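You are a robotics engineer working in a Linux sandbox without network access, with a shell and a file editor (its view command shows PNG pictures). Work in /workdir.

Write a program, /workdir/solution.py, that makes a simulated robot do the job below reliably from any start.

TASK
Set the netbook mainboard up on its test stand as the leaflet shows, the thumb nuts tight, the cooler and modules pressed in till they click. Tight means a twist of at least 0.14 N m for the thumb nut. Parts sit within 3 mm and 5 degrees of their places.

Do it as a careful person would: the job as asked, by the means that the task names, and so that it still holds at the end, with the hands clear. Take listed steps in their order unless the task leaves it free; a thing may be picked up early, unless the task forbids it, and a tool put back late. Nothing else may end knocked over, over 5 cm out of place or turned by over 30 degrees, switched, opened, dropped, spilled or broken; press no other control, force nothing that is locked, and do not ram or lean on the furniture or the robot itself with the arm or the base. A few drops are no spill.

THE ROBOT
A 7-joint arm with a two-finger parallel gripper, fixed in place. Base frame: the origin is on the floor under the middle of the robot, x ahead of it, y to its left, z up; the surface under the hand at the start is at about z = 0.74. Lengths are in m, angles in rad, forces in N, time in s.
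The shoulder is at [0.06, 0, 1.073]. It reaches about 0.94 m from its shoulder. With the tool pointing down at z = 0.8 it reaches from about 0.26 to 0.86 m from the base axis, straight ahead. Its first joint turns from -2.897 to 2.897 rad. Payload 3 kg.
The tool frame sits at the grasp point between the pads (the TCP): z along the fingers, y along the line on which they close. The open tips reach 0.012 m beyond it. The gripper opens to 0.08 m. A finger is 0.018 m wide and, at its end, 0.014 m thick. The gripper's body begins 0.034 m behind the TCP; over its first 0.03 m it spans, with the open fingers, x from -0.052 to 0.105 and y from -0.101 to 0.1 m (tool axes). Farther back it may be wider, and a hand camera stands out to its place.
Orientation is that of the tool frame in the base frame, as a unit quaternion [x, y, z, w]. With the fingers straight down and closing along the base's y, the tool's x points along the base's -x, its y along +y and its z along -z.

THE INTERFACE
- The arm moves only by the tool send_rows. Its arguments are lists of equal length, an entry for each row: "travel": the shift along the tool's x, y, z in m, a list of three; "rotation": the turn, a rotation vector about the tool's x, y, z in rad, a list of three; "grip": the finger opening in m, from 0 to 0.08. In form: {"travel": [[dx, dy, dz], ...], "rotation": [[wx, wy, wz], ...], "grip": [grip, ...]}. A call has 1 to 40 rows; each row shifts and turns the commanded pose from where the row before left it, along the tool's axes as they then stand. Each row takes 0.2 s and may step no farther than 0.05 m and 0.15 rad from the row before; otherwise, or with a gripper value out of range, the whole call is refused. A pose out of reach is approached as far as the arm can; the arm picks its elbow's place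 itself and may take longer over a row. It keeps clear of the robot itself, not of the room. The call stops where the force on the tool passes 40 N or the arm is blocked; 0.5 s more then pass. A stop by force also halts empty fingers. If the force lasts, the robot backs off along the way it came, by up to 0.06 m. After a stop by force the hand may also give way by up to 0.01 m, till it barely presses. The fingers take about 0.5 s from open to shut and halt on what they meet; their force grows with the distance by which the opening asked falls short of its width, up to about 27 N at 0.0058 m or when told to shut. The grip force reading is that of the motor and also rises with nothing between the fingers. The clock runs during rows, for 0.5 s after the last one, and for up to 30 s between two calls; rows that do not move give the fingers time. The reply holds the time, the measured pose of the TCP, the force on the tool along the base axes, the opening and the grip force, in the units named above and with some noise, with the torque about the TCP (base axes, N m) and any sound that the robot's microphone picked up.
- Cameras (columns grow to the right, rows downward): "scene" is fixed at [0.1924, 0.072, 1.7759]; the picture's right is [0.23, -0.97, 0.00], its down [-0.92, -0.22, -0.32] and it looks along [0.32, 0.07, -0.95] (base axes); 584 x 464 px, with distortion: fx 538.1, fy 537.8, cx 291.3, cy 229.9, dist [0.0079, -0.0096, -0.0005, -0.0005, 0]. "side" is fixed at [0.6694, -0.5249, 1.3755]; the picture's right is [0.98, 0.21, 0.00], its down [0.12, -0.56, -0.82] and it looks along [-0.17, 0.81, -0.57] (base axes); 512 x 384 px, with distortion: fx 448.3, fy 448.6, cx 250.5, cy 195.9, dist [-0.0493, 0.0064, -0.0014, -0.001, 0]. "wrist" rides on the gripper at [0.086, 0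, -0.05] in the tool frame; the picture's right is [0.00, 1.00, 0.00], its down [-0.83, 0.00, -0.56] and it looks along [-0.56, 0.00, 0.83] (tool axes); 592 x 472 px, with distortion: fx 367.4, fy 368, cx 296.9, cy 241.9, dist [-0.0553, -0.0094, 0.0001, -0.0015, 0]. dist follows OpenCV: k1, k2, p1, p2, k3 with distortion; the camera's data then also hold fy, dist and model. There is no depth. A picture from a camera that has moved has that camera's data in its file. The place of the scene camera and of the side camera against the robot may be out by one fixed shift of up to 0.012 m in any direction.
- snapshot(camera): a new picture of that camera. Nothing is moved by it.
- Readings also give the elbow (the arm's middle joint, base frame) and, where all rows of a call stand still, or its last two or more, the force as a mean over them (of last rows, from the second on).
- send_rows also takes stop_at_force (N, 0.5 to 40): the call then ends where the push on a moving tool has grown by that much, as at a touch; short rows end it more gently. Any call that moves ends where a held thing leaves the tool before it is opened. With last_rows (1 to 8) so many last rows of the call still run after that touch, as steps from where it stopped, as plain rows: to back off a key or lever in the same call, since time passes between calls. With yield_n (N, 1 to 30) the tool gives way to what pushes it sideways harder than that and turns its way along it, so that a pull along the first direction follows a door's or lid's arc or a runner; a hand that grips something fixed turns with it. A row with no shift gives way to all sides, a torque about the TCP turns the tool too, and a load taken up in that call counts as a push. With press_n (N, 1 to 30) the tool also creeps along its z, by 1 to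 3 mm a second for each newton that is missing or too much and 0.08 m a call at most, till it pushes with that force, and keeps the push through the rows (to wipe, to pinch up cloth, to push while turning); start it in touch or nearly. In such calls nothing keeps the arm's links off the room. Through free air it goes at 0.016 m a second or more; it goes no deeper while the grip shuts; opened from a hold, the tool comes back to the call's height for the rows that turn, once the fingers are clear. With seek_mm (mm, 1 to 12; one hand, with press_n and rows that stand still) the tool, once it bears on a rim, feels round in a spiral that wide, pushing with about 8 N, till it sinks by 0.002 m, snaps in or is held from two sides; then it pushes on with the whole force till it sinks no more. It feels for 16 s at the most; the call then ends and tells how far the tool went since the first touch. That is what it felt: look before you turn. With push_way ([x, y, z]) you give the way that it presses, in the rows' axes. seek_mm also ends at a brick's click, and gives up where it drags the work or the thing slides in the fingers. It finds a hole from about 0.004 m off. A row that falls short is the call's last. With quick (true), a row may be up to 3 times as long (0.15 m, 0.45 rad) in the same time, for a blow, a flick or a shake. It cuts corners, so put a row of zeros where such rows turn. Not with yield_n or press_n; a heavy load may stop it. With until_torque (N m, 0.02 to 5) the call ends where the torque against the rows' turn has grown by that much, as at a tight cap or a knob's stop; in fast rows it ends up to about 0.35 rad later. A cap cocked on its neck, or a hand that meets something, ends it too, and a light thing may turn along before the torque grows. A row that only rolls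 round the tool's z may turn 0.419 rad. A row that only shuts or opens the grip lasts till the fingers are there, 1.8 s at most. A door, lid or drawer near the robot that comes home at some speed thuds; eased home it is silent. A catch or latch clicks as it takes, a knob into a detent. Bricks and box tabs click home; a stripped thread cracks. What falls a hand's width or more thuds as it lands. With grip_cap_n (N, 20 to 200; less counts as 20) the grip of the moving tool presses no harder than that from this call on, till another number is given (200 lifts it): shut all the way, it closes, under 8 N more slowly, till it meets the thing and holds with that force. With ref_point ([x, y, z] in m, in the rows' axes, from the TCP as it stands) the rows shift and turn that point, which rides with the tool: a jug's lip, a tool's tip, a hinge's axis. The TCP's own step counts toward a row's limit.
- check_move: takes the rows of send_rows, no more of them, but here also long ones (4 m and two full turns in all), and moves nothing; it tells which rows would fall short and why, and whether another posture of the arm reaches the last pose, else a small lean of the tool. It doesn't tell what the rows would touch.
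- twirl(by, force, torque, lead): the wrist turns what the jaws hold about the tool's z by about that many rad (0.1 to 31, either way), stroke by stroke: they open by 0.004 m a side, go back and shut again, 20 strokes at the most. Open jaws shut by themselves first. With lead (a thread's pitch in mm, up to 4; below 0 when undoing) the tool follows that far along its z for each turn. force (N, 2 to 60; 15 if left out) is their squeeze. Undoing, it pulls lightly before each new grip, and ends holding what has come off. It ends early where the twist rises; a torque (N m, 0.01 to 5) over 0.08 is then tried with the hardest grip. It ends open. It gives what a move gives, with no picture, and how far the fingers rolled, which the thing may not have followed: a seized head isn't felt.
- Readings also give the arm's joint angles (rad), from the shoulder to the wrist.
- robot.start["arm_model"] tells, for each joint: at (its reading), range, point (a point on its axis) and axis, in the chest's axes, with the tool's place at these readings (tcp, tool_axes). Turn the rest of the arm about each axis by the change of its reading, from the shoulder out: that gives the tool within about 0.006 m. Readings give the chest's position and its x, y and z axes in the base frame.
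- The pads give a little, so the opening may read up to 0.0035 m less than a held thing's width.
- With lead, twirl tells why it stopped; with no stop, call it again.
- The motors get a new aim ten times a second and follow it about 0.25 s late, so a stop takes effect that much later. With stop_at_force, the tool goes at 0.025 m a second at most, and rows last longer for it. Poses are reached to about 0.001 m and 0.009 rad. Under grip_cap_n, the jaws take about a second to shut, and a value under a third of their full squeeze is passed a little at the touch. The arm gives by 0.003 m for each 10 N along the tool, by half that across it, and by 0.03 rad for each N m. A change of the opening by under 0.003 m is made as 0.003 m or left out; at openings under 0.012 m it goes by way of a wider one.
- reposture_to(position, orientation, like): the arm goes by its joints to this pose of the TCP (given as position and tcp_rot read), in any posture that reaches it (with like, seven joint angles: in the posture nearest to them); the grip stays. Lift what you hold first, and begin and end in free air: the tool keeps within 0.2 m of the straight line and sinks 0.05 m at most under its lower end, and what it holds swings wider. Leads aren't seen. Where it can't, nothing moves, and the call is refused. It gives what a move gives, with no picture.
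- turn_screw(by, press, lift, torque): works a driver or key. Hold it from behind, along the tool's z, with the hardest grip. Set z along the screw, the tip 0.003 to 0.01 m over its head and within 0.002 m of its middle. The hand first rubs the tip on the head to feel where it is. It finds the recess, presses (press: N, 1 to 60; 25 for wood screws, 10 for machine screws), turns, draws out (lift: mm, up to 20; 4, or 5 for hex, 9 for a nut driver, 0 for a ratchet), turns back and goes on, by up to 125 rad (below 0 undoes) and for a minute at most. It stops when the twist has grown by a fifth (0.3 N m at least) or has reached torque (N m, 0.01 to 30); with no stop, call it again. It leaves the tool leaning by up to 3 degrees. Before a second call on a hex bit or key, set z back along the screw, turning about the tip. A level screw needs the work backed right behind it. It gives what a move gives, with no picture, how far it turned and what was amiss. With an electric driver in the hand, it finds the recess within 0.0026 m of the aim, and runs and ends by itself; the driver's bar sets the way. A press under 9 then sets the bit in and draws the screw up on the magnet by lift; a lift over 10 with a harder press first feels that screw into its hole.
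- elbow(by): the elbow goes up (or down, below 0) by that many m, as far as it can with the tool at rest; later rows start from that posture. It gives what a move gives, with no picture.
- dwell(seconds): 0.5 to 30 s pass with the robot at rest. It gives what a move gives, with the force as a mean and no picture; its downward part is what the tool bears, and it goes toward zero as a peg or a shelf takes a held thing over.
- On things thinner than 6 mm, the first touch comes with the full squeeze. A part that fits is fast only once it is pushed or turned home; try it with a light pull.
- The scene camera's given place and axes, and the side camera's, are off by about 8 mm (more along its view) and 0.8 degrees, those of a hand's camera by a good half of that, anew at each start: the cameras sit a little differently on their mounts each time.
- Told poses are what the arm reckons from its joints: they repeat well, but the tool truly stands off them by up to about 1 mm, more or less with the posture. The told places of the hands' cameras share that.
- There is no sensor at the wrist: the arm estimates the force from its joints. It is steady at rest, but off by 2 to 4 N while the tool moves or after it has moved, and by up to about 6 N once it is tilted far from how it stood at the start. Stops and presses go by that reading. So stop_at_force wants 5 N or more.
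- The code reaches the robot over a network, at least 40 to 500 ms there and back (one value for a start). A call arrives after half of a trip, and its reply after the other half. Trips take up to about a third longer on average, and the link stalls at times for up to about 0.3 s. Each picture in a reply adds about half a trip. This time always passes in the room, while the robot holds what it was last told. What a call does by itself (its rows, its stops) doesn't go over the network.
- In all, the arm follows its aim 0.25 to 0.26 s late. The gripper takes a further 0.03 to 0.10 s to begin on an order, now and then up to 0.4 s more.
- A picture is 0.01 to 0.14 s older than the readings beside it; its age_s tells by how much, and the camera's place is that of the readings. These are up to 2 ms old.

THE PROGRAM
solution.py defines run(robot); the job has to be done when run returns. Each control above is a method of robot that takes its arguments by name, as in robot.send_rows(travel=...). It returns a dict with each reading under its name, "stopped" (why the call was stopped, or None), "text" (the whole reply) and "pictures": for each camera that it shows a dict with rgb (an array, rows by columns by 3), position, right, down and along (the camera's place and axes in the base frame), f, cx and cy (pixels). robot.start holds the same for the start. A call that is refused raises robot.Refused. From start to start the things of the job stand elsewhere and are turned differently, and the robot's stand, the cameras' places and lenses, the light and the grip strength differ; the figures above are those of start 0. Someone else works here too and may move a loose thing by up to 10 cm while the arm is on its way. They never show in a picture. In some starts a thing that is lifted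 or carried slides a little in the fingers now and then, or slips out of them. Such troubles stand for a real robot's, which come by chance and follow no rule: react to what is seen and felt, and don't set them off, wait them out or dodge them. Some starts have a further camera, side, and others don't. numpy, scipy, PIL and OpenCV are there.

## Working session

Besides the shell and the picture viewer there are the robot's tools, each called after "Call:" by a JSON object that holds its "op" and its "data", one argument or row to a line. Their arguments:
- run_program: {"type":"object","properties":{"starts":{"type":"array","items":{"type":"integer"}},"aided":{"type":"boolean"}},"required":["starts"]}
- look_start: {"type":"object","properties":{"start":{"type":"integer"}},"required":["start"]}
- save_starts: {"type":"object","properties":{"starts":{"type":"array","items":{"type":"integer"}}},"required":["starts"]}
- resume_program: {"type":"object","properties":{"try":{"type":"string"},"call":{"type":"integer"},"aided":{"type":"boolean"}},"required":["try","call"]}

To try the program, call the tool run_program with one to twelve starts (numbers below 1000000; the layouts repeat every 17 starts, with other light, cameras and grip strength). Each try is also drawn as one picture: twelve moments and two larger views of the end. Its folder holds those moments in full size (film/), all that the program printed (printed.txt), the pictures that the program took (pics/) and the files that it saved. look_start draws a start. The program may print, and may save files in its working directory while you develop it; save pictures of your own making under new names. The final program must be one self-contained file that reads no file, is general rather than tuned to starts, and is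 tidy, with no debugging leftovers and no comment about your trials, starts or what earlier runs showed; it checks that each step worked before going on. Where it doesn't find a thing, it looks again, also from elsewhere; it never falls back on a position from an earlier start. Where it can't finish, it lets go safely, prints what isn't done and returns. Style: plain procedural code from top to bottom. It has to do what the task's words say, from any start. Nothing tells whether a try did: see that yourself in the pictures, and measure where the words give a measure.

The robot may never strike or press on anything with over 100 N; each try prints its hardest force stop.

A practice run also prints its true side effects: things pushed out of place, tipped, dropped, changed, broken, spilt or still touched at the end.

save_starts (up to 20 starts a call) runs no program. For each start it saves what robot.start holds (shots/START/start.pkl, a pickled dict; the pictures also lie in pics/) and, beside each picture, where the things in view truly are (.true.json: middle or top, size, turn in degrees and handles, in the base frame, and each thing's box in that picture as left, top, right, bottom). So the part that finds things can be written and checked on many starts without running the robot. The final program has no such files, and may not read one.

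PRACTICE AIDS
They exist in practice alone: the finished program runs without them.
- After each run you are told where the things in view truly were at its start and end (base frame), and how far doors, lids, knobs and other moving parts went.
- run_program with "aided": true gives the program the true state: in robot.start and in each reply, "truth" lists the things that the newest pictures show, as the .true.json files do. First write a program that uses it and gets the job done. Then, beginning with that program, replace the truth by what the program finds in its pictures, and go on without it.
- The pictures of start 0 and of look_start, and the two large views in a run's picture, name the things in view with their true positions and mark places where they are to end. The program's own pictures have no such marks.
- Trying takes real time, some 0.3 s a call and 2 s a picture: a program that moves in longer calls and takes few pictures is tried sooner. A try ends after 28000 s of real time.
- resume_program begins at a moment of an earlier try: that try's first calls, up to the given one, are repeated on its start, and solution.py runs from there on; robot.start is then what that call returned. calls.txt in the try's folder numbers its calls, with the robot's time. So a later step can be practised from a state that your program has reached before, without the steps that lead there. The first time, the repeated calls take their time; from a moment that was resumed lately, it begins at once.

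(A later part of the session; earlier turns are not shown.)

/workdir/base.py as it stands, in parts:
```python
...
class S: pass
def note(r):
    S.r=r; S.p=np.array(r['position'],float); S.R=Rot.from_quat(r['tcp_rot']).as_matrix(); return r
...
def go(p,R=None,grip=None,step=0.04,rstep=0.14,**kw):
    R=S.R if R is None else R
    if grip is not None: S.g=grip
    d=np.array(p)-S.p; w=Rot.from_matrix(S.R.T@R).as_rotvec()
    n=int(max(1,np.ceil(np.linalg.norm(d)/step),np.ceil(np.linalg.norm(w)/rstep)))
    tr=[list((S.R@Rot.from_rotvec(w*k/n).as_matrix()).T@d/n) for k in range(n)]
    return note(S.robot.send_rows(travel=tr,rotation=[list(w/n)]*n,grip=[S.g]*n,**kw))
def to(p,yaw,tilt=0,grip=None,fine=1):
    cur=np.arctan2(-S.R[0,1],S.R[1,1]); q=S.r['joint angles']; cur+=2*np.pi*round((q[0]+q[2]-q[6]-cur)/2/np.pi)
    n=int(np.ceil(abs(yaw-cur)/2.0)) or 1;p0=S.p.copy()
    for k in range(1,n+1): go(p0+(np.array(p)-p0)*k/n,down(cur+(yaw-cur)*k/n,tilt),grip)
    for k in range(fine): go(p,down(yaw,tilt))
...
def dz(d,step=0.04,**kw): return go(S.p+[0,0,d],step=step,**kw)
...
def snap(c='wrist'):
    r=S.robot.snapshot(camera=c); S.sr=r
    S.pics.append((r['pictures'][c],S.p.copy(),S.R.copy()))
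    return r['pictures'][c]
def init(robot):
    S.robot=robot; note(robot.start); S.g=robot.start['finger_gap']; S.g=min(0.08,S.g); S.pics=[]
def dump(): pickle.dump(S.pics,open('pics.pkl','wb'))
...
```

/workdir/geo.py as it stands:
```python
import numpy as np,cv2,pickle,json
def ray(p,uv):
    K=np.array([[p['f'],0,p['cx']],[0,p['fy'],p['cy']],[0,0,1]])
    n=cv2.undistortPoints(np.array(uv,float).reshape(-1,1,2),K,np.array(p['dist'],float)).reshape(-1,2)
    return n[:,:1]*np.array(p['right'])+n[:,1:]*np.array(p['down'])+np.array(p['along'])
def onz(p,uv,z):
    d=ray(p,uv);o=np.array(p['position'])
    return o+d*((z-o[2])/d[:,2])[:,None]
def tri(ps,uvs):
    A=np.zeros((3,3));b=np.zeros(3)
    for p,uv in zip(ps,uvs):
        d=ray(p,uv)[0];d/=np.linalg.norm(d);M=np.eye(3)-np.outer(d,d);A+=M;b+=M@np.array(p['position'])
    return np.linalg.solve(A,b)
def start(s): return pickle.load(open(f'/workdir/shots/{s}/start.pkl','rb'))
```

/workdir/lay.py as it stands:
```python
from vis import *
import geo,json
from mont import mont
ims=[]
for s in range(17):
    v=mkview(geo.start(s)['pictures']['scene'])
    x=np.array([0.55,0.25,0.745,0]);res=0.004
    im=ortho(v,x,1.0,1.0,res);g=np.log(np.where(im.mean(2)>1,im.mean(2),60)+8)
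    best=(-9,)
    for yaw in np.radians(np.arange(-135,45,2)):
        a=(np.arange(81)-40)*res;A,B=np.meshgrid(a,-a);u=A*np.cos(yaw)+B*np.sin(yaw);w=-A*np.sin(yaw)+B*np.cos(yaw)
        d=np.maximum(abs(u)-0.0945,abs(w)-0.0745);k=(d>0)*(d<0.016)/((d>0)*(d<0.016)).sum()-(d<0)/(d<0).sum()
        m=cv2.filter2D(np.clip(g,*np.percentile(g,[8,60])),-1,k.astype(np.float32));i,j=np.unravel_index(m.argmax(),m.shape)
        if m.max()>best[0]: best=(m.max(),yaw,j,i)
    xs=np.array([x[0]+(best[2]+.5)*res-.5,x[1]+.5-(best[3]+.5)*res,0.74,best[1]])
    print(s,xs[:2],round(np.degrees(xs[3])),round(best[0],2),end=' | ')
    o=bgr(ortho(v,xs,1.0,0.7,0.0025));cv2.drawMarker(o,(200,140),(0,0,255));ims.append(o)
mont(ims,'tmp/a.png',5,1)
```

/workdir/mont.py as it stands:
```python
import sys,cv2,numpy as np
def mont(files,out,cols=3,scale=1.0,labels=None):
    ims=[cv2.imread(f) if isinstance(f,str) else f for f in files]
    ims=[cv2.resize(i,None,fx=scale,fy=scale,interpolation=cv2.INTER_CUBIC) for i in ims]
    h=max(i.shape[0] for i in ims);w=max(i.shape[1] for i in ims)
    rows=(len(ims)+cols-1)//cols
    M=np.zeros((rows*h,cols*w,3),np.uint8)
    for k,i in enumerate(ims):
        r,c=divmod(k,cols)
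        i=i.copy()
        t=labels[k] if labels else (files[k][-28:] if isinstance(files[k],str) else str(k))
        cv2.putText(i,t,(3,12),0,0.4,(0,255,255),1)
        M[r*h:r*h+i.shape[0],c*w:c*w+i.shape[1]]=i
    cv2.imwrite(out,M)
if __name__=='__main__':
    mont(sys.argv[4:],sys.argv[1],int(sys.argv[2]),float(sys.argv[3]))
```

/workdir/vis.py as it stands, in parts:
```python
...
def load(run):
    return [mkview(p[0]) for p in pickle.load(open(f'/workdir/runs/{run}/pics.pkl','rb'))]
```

View /workdir/tmp/a.png

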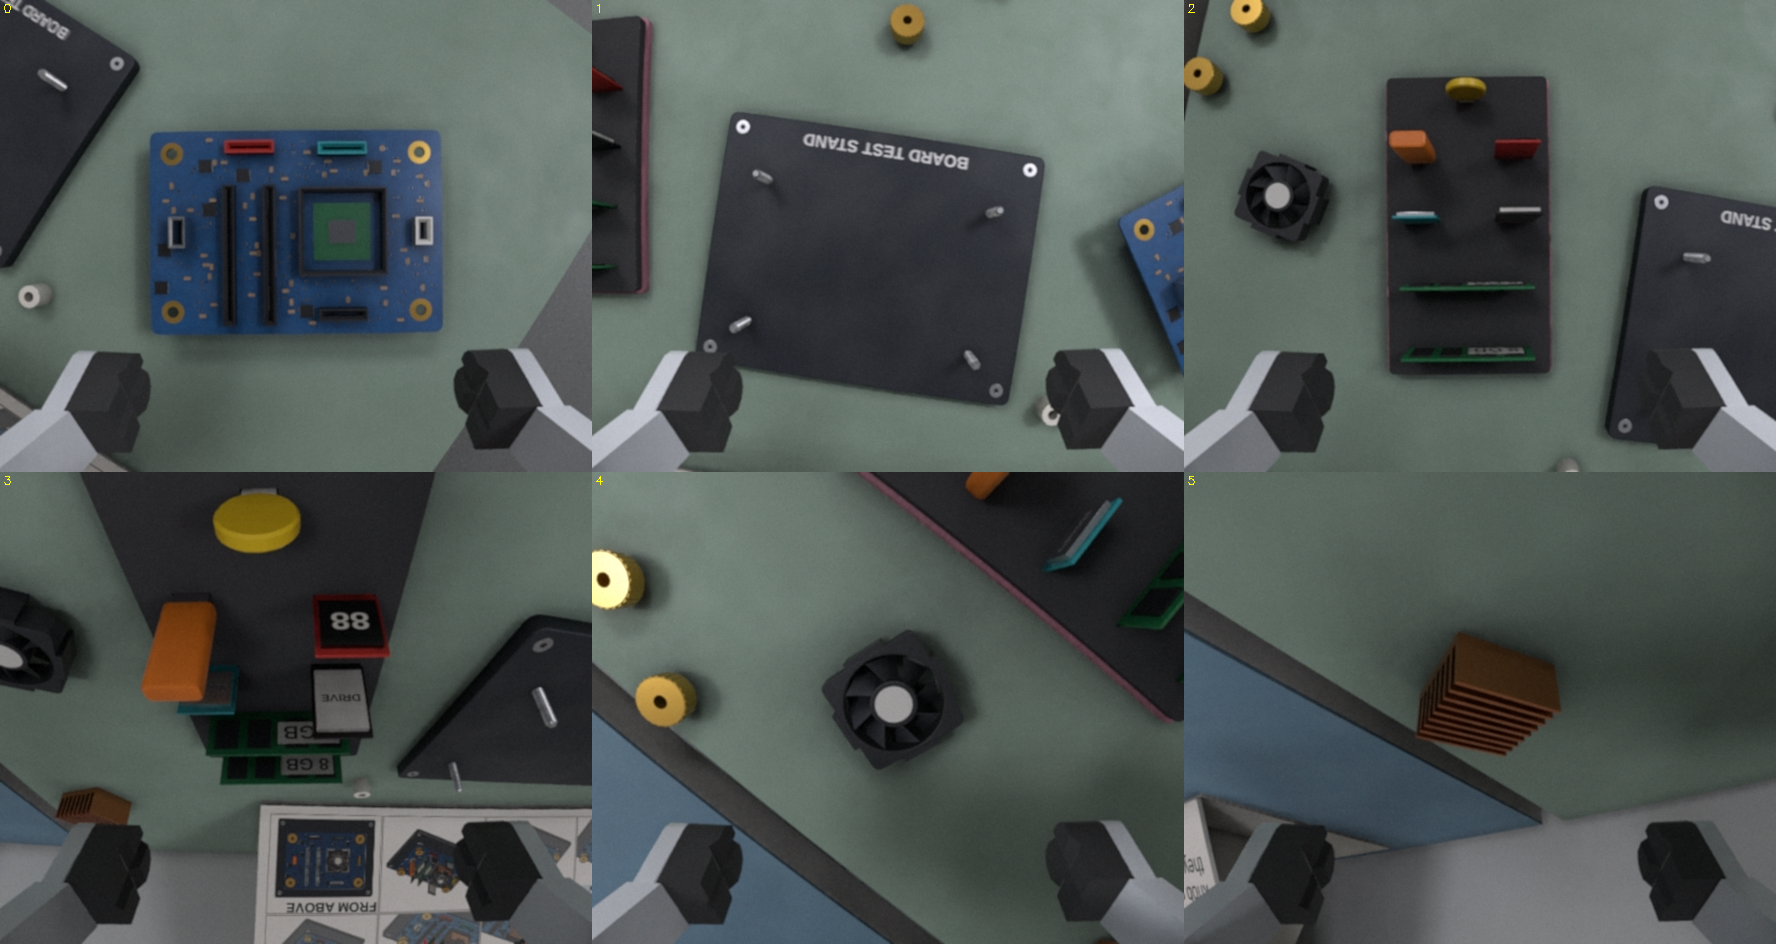

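View /workdir/tmp/b.png

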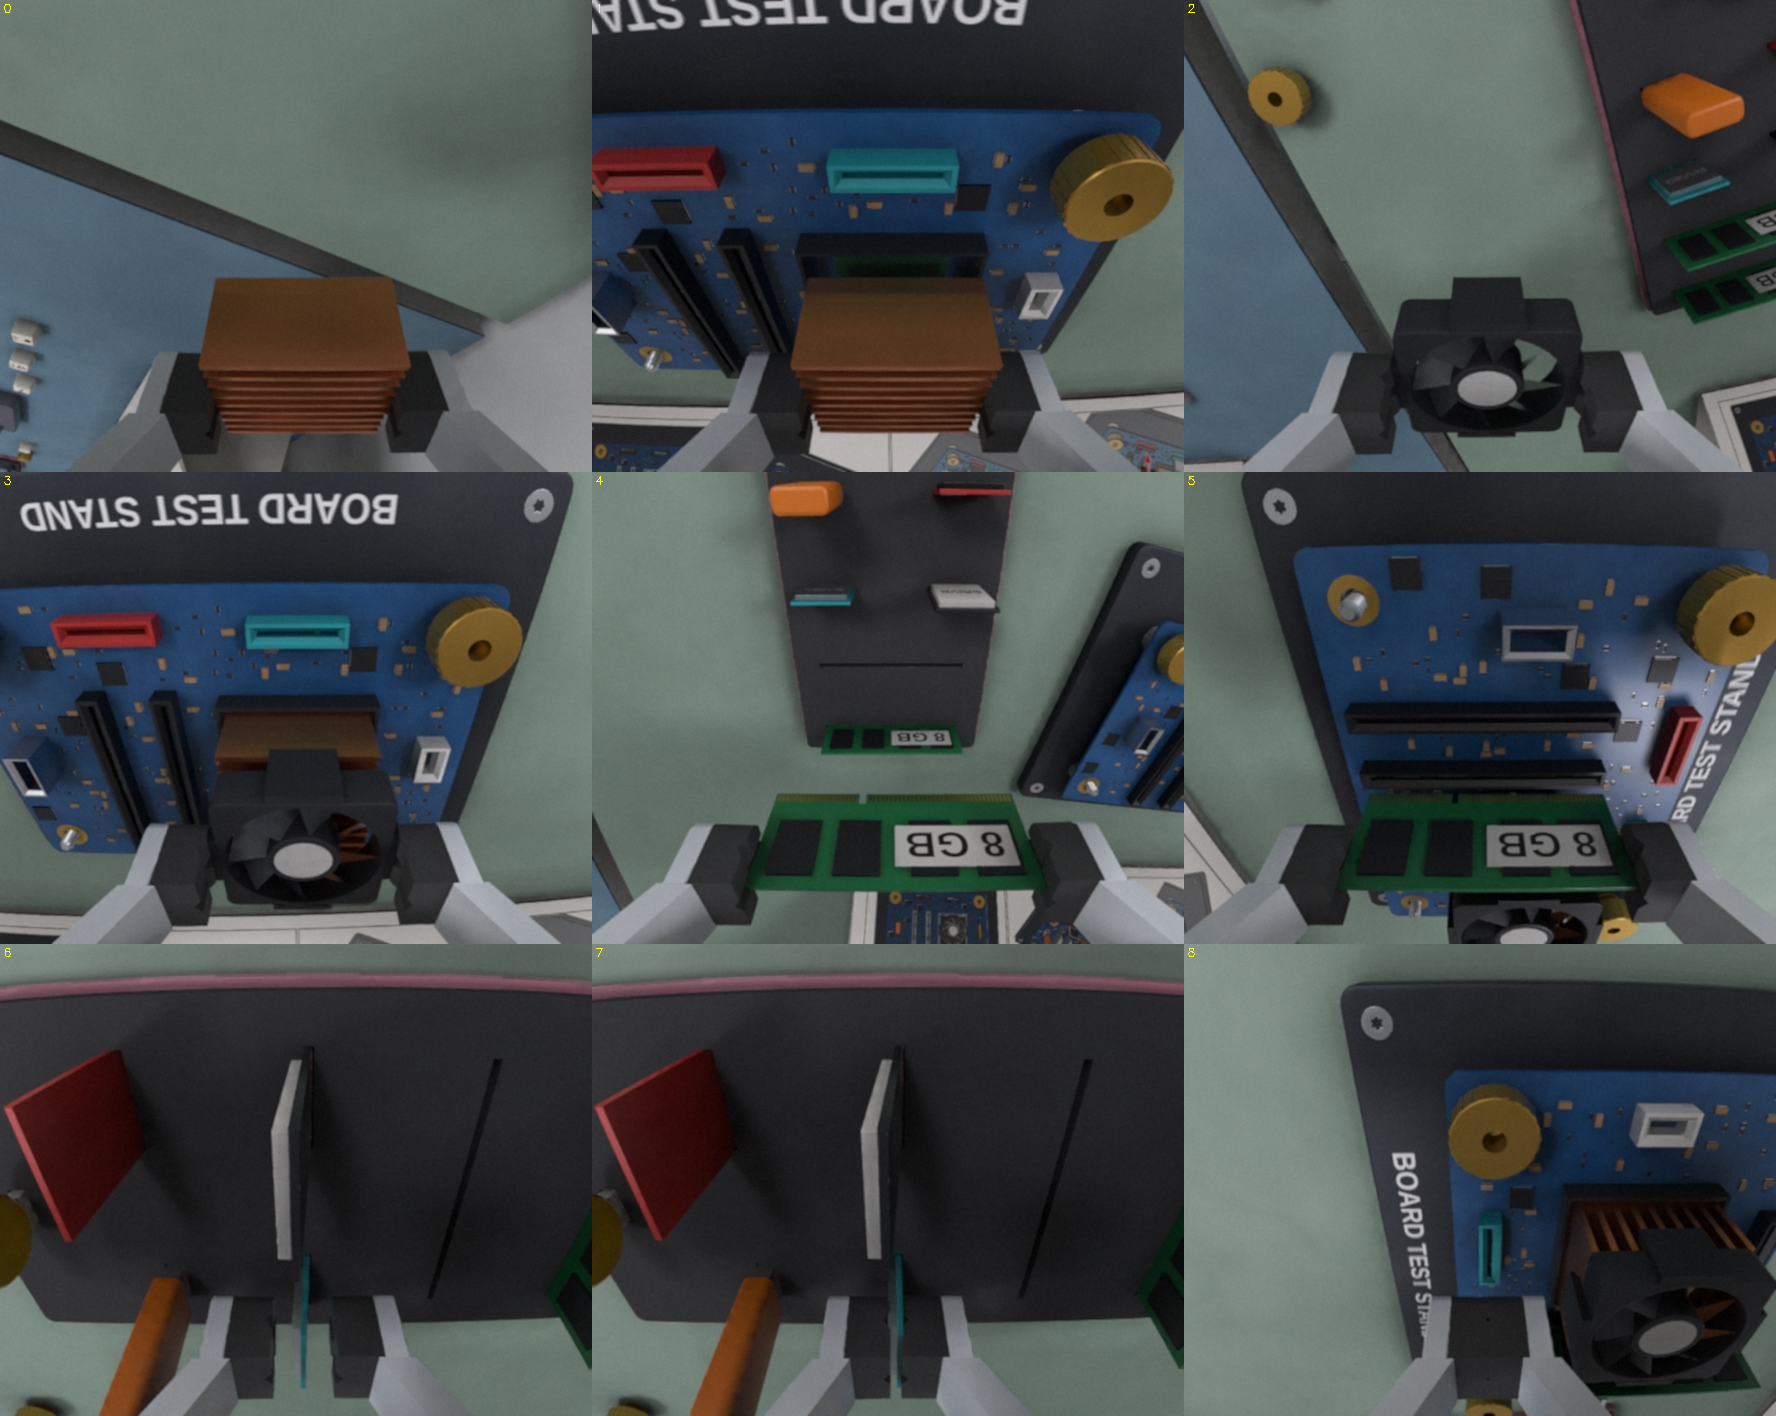

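```bash
cd /workdir && df -h . | tail -1; ls runs/010_start0 runs/010_start0/pics | head -30; ls runs/010_start0/pics | wc -l; tail -32 runs/010_start0/calls.txt | head -14 | cut -c1-220; python3 -c "
import pickle,json,numpy as np,glob
for s in range(17):
    d=pickle.load(open(f'shots/{s}/start.pkl','rb'))
    T=[]
    for f in glob.glob(f'shots/{s}/pics/*.true.json'):
        for t in json.load(open(f))['things']:
            if t['centre'] not in [u['centre'] for u in T]: T.append(t)
    r=[(round(np.hypot(t['centre'][0]-.06,t['centre'][1]),3),t['name'].split()[-1][:6]) for t in T if t['centre'][2]<.8 and t['name'].split()[-1] in('spacer','nut','sink','fan','module','card','display','stick','battery','mainboard')]
    r.sort()
    print(s,d['position'],d['tcp_rot'],d['chest position'][2],min(t['foot_top_z'][0] for t in T if 'spacer' in t['name']),*[f'{a} {b}' for a,b in r[:2]],'...',*[f'{a} {b}' for a,b in r if a>.77])
"
```

```text
/dev/vda        252G  1.6G   80G   2% /
runs/010_start0:
calls.txt
film
film.png
pics
pics.pkl
printed.txt
solution.py

runs/010_start0/pics:
156_wrist.json
156_wrist.png
162_wrist.json
162_wrist.png
164_wrist.json
164_wrist.png
167_wrist.json
167_wrist.png
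171_wrist.json
171_wrist.png
173_wrist.json
173_wrist.png
187_wrist.json
187_wrist.png
190_wrist.json
190_wrist.png
196_wrist.json
196_wrist.png
198_wrist.json
198_wrist.png
58
232 544.7 s send_rows
233 545.6 s send_rows
234 546.4 s send_rows
235 549.6 s send_rows
236 549.7 s snapshot
237 550.7 s send_rows
238 550.8 s snapshot
239 553.6 s send_rows
240 554.6 s send_rows
241 554.8 s snapshot
242 556.9 s send_rows
243 557.8 s send_rows
244 558.6 s send_rows
245 558.7 s snapshot
0 [0.1998, 0.4189, 1.0795] [0.0, 1.0, 0.0, 0.0] 1.0731 0.74 0.307 nut 0.337 spacer ... 0.802 sink
1 [0.435, 0.2145, 1.0855] [0.0, 1.0, 0.0, 0.0] 1.0731 0.74 0.404 nut 0.418 spacer ... 0.857 nut
2 [0.4724, 0.1104, 1.0454] [0.0, 1.0, 0.0, 0.0] 1.0729 0.74 0.409 spacer 0.487 spacer ... 0.783 module 0.828 spacer
3 [0.35, 0.437, 1.0364] [0.0, 1.0, 0.0, 0.0] 1.0729 0.74 0.375 nut 0.398 spacer ...
4 [0.4198, 0.0872, 0.9918] [0.0, 1.0, 0.0, 0.0] 1.073 0.74 0.355 fan 0.388 spacer ...
5 [0.3987, 0.0978, 1.0826] [-0.002, 1.0, 0.0, 0.0] 1.0731 0.74 0.354 spacer 0.401 spacer ... 0.783 sink
6 [0.4253, 0.2333, 1.0625] [0.0, 1.0, 0.0, 0.0] 1.0731 0.74 0.429 spacer 0.445 spacer ... 0.784 spacer 0.796 nut 0.88 nut
7 [0.3507, 0.4367, 1.0585] [0.001, 1.0, 0.0, 0.0] 1.073 0.74 0.425 spacer 0.496 spacer ... 0.788 module 0.798 nut 0.82 module 0.865 fan
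8 [0.403, 0.1296, 0.9897] [0.0, 1.0, 0.0, 0.0] 1.0729 0.74 0.397 nut 0.459 nut ...
9 [0.4704, -0.0048, 1.0249] [0.0, 1.0, 0.002, 0.001] 1.0729 0.74 0.414 nut 0.414 spacer ... 0.792 fan 0.875 nut
10 [0.4259, 0.3108, 1.0024] [0.0, 1.0, 0.0, 0.0] 1.073 0.74 0.443 nut 0.504 nut ... 0.845 sink
11 [0.4025, 0.369, 1.0762] [-0.002, 1.0, 0.001, 0.0] 1.073 0.74 0.46 fan 0.493 spacer ... 0.777 spacer 0.831 nut
12 [0.4898, -0.1295, 0.9856] [0.0, 1.0, 0.0, -0.001] 1.0729 0.74 0.48 spacer 0.523 spacer ... 0.786 card 0.786 spacer 0.805 module 0.837 module 0.856 nut 0.865 nut
13 [0.2931, 0.4148, 0.9994] [0.0, 1.0, 0.0, -0.001] 1.0731 0.74 0.388 nut 0.438 spacer ... 0.808 nut
14 [0.4955, 0.1627, 0.9921] [-0.001, 1.0, 0.0, 0.0] 1.0732 0.74 0.334 spacer 0.37 spacer ...
15 [0.4232, 0.1802, 1.0545] [0.001, 1.0, 0.001, 0.0] 1.0731 0.74 0.227 nut 0.264 nut ...
16 [0.4287, 0.2271, 1.0837] [0.0, 1.0, 0.0, 0.0] 1.0728 0.74 0.399 spacer 0.4 spacer ...
```

```bash
cd /workdir
python3 lay.py | tr '|' '\n'
```

```text
0 [0.476 0.308] -45 0.58 
 1 [0.528 0.272] -45 0.49 
 2 [0.596 0.336] -45 0.45 
 3 [0.52 0.34] -45 0.52 
 4 [0.456 0.328] -45 0.48 
 5 [0.54  0.292] -45 0.67 
 6 [0.548 0.376] -45 0.56 
 7 [0.64  0.372] -45 0.44 
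 8 [0.496 0.396] -45 0.47 
 9 [0.6   0.352] -45 0.5 
 10 [0.524 0.404] -45 0.49 
 11 [0.544 0.452] -45 0.59 
 12 [0.656 0.336] -45 0.61 
 13 [0.552 0.38 ] -45 0.4 
 14 [0.476 0.288] -45 0.48 
 15 [ 0.504 -0.024] -89 0.59 
 16 [0.492 0.344] -47 0.44 
 
```

```bash
cd /workdir && ls shots/15/pics | grep png; python3 -c "
import geo
p=geo.start(15)['pictures']
for c in p: print(c,p[c]['position'],p[c]['along'])
"; cat base.py > solution.py; cat >> solution.py <<'E'
def run(robot):
    init(robot)
    S.g=0.04
    for tilt,x in ((0,0.35),(0.26,0.42),(0.4,0.42),(0.6,0.42),(0.85,0.42),(-0.78,0.31),(-1.0,0.31),(-1.15,0.30)):
        to(np.array([x,0.245,0.87]),0,tilt)
        go([x,0.245,0.83 if tilt>0.5 else 0.79])
        go([x,0.245,0.745],step=0.003,stop_at_force=6)
        print('tilt',tilt,'h %.1f'%(S.p[2]*1e3-740),S.r['ft_force'],S.r['ft_torque'],S.r['joint angles'],S.r['stopped'] is not None)
        if tilt in(0.6,-1.0): snap('scene')
        dz(0.06)
    to(np.array([0.35,0.245,1.0]),0,0)
    c=robot.start['pictures']['scene']; p=c['position']+c['along']*0.5
    print(p)
    for R in (Rot.from_euler('y',np.pi/2)*Rot.from_euler('z',np.pi/2),Rot.from_euler('y',np.pi/2)*Rot.from_euler('z',np.pi)):
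        try:
            note(robot.reposture_to(position=list(p+[0.15,0,0]),orientation=list(R.as_quat())));snap('scene')
        except robot.Refused as e: print(e)
    dump()
E
```

```text
000_scene.png
000_side.png
000_wrist.png
scene [ 0.1436 -0.2441  1.6868] [ 0.3035  0.2651 -0.9152]
wrist [0.3374 0.1806 1.1053] [ 5.632e-01 -7.000e-04 -8.263e-01]
side [-0.4827 -0.7578  2.0329] [ 0.5483  0.4279 -0.7186]
```

Call:
{"op": "run_program", "data": {
  "starts": [15]
}}

```text
start 15: the program ran to its end; ended at 80 s after 48 calls; force stops 1, the hardest at 40 N; side effects: none; picture: runs/011_start15/film.png
truly, at the start (base frame, m): nylon spacer middle [0.419, 0.109, 0.746], turned -49.0 degrees; nylon spacer middle [0.358, 0.087, 0.746], turned -84.0 degrees; nylon spacer middle [0.491, 0.084, 0.746], turned -168.0 degrees; nylon spacer middle [0.447, 0.166, 0.746], turned -65.0 degrees; netbook mainboard middle [0.543, 0.198, 0.769], turned -90.0 degrees; thumb nut middle [0.294, -0.273, 0.746], turned -142.0 degrees; thumb nut middle [0.391, -0.048, 0.746], turned 40.0 degrees; thumb nut middle [0.287, -0.004, 0.746], turned 50.0 degrees; thumb nut middle [0.319, -0.051, 0.746], turned -151.0 degrees; copper heat sink middle [0.506, -0.327, 0.751], turned -126.0 degrees; clip-on fan middle [0.367, -0.332, 0.747], turned 83.0 degrees; memory module middle [0.532, -0.193, 0.759], turned -177.0 degrees; memory module middle [0.496, -0.195, 0.759], turned -177.0 degrees; drive card middle [0.457, -0.171, 0.765], turned -87.0 degrees; radio card middle [0.46, -0.223, 0.759], turned -87.0 degrees; fault code display middle [0.421, -0.173, 0.761], turned -87.0 degrees
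truly, at the end (base frame, m): netbook mainboard middle [0.543, 0.198, 0.769], turned -90.0 degrees; thumb nut middle [0.294, -0.273, 0.746], turned -142.0 degrees; thumb nut middle [0.391, -0.048, 0.746], turned 40.0 degrees; thumb nut middle [0.287, -0.004, 0.746], turned 50.0 degrees; thumb nut middle [0.319, -0.051, 0.746], turned -151.0 degrees; copper heat sink middle [0.506, -0.327, 0.751], turned -126.0 degrees; clip-on fan middle [0.367, -0.332, 0.747], turned 83.0 degrees; memory module middle [0.532, -0.193, 0.759], turned -177.0 degrees; memory module middle [0.496, -0.195, 0.759], turned -177.0 degrees; drive card middle [0.457, -0.171, 0.765], turned -87.0 degrees; radio card middle [0.46, -0.223, 0.759], turned -87.0 degrees; fault code display middle [0.421, -0.173, 0.761], turned -87.0 degrees; boot stick middle [0.426, -0.225, 0.767], turned -177.0 degrees; clock battery middle [0.391, -0.2, 0.758], turned -177.0 degrees
tilt 0 h 13.2 [0.9, -0.2, 0.5] [0.02, 0.13, -0.04] [0.627, 0.363, 0.028, 2.724, -0.201, 0.052, 0.855] True
tilt 0.26 h 14.8 [0.2, 0.3, 0.7] [-0.06, 0.14, 0.18] [1.072, 0.543, -0.597, 2.508, -1.223, -0.171, 1.81] True
tilt 0.4 h 15.4 [0.6, 1.9, -0.9] [-0.35, 0.04, 0.04] [1.468, 0.696, -0.834, 2.649, -0.586, -0.367, 1.422] True
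tilt 0.6 h 15.8 [0.0, 0.8, 0.2] [-0.12, 0.05, 0.05] [1.768, 0.976, -0.965, 2.697, -0.367, -0.555, 1.529] True
tilt 0.85 h 65.3 [1.4, 0.0, -1.4] [-0.12, 0.13, 0.17] [2.049, 1.098, -1.054, 2.801, -0.077, -0.571, 1.51] False
tilt -0.78 h 14.9 [-0.8, -0.1, 2.4] [0.05, -0.02, -0.09] [2.637, -0.897, -2.21, 2.384, -0.421, 0.979, 0.867] True
tilt -1.0 h 19.5 [-1.7, -2.0, 1.6] [0.18, -0.22, -0.19] [2.644, -1.031, -2.218, 2.236, -0.339, 1.22, 0.826] True
tilt -1.15 h 28.8 [-2.5, -3.2, 3.0] [0.05, -0.31, -0.36] [2.637, -1.096, -2.218, 2.187, -0.279, 1.339, 0.817] True
[ 0.3 -0.1  1.2]
```

```bash
cd /workdir && ls runs/011_start15/pics; cat runs/011_start15/calls.txt | tr '\n' ';' | cut -c1-1500; python3 mont.py tmp/a.png 2 1.5 runs/011_start15/pics/0[1-9]*_scene.png
```

```text
000_scene.json
000_scene.png
000_side.json
000_side.png
000_wrist.json
000_wrist.png
025_scene.json
025_scene.png
045_scene.json
045_scene.png
057_scene.json
057_scene.png
059_scene.json
059_scene.png
1 1.8 s send_rows;2 2.7 s send_rows;3 3.8 s send_rows;4 7.5 s send_rows;5 8.6 s send_rows;6 9.8 s send_rows;7 10.8 s send_rows;8 11.9 s send_rows;9 15.5 s send_rows;10 16.6 s send_rows;11 17.7 s send_rows;12 18.6 s send_rows;13 21.2 s send_rows;14 24.7 s send_rows;15 25.8 s send_rows;16 26.9 s send_rows;17 27.7 s send_rows;18 28.6 s send_rows;19 34.7 s send_rows;20 34.9 s snapshot;21 36.1 s send_rows;22 37.3 s send_rows;23 38.2 s send_rows;24 39.1 s send_rows;25 41.7 s send_rows;26 42.8 s send_rows;27 46.1 s send_rows;28 47.0 s send_rows;29 48.2 s send_rows;30 51.7 s send_rows;31 52.8 s send_rows;32 53.9 s send_rows;33 54.8 s send_rows;34 55.9 s send_rows;35 59.1 s send_rows;36 59.3 s snapshot;37 60.5 s send_rows;38 61.5 s send_rows;39 62.4 s send_rows;40 63.7 s send_rows;41 66.2 s send_rows;42 67.3 s send_rows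;43 69.8 s send_rows;44 70.7 s send_rows;45 75.8 s reposture_to;46 76.0 s snapshot;47 79.2 s reposture_to;48 79.4 s snapshot;
```

View /workdir/runs/011_start15/film.png

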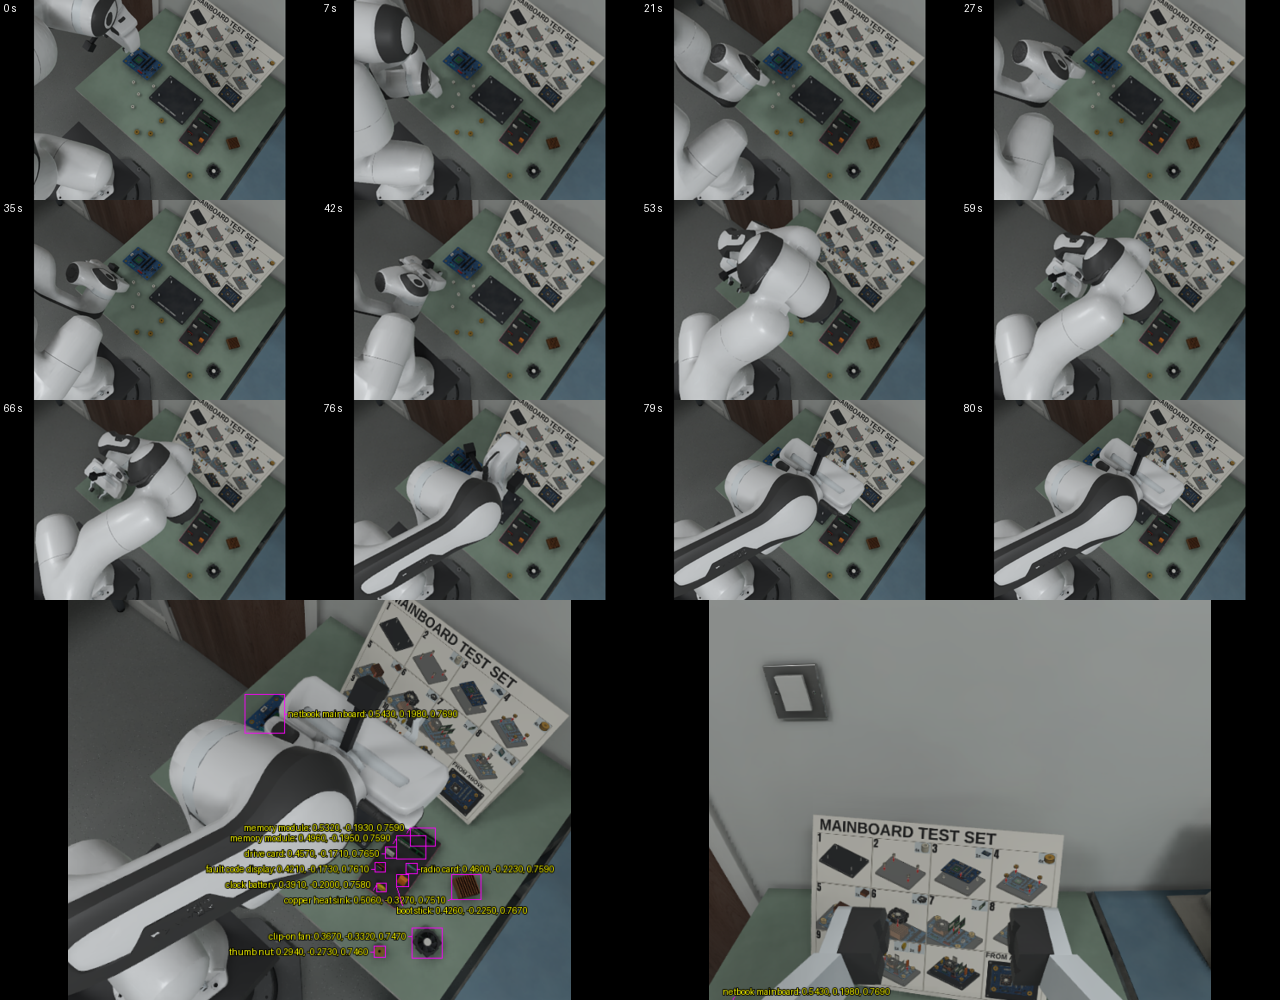

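```bash
cd /workdir && python3 -c "
import cv2
from mont import mont
a=[cv2.imread(f'runs/011_start15/pics/{n}_scene.png')[60:340,170:450] for n in('057','059')]
mont([(255*(i/255.)**.7).astype('uint8') for i in a],'tmp/a.png',2,3)
" && cat runs/011_start15/printed.txt | tail -3
```

```text
tilt -1.0 h 19.5 [-1.7, -2.0, 1.6] [0.18, -0.22, -0.19] [2.644, -1.031, -2.218, 2.236, -0.339, 1.22, 0.826] True
tilt -1.15 h 28.8 [-2.5, -3.2, 3.0] [0.05, -0.31, -0.36] [2.637, -1.096, -2.218, 2.187, -0.279, 1.339, 0.817] True
[ 0.3 -0.1  1.2]
```

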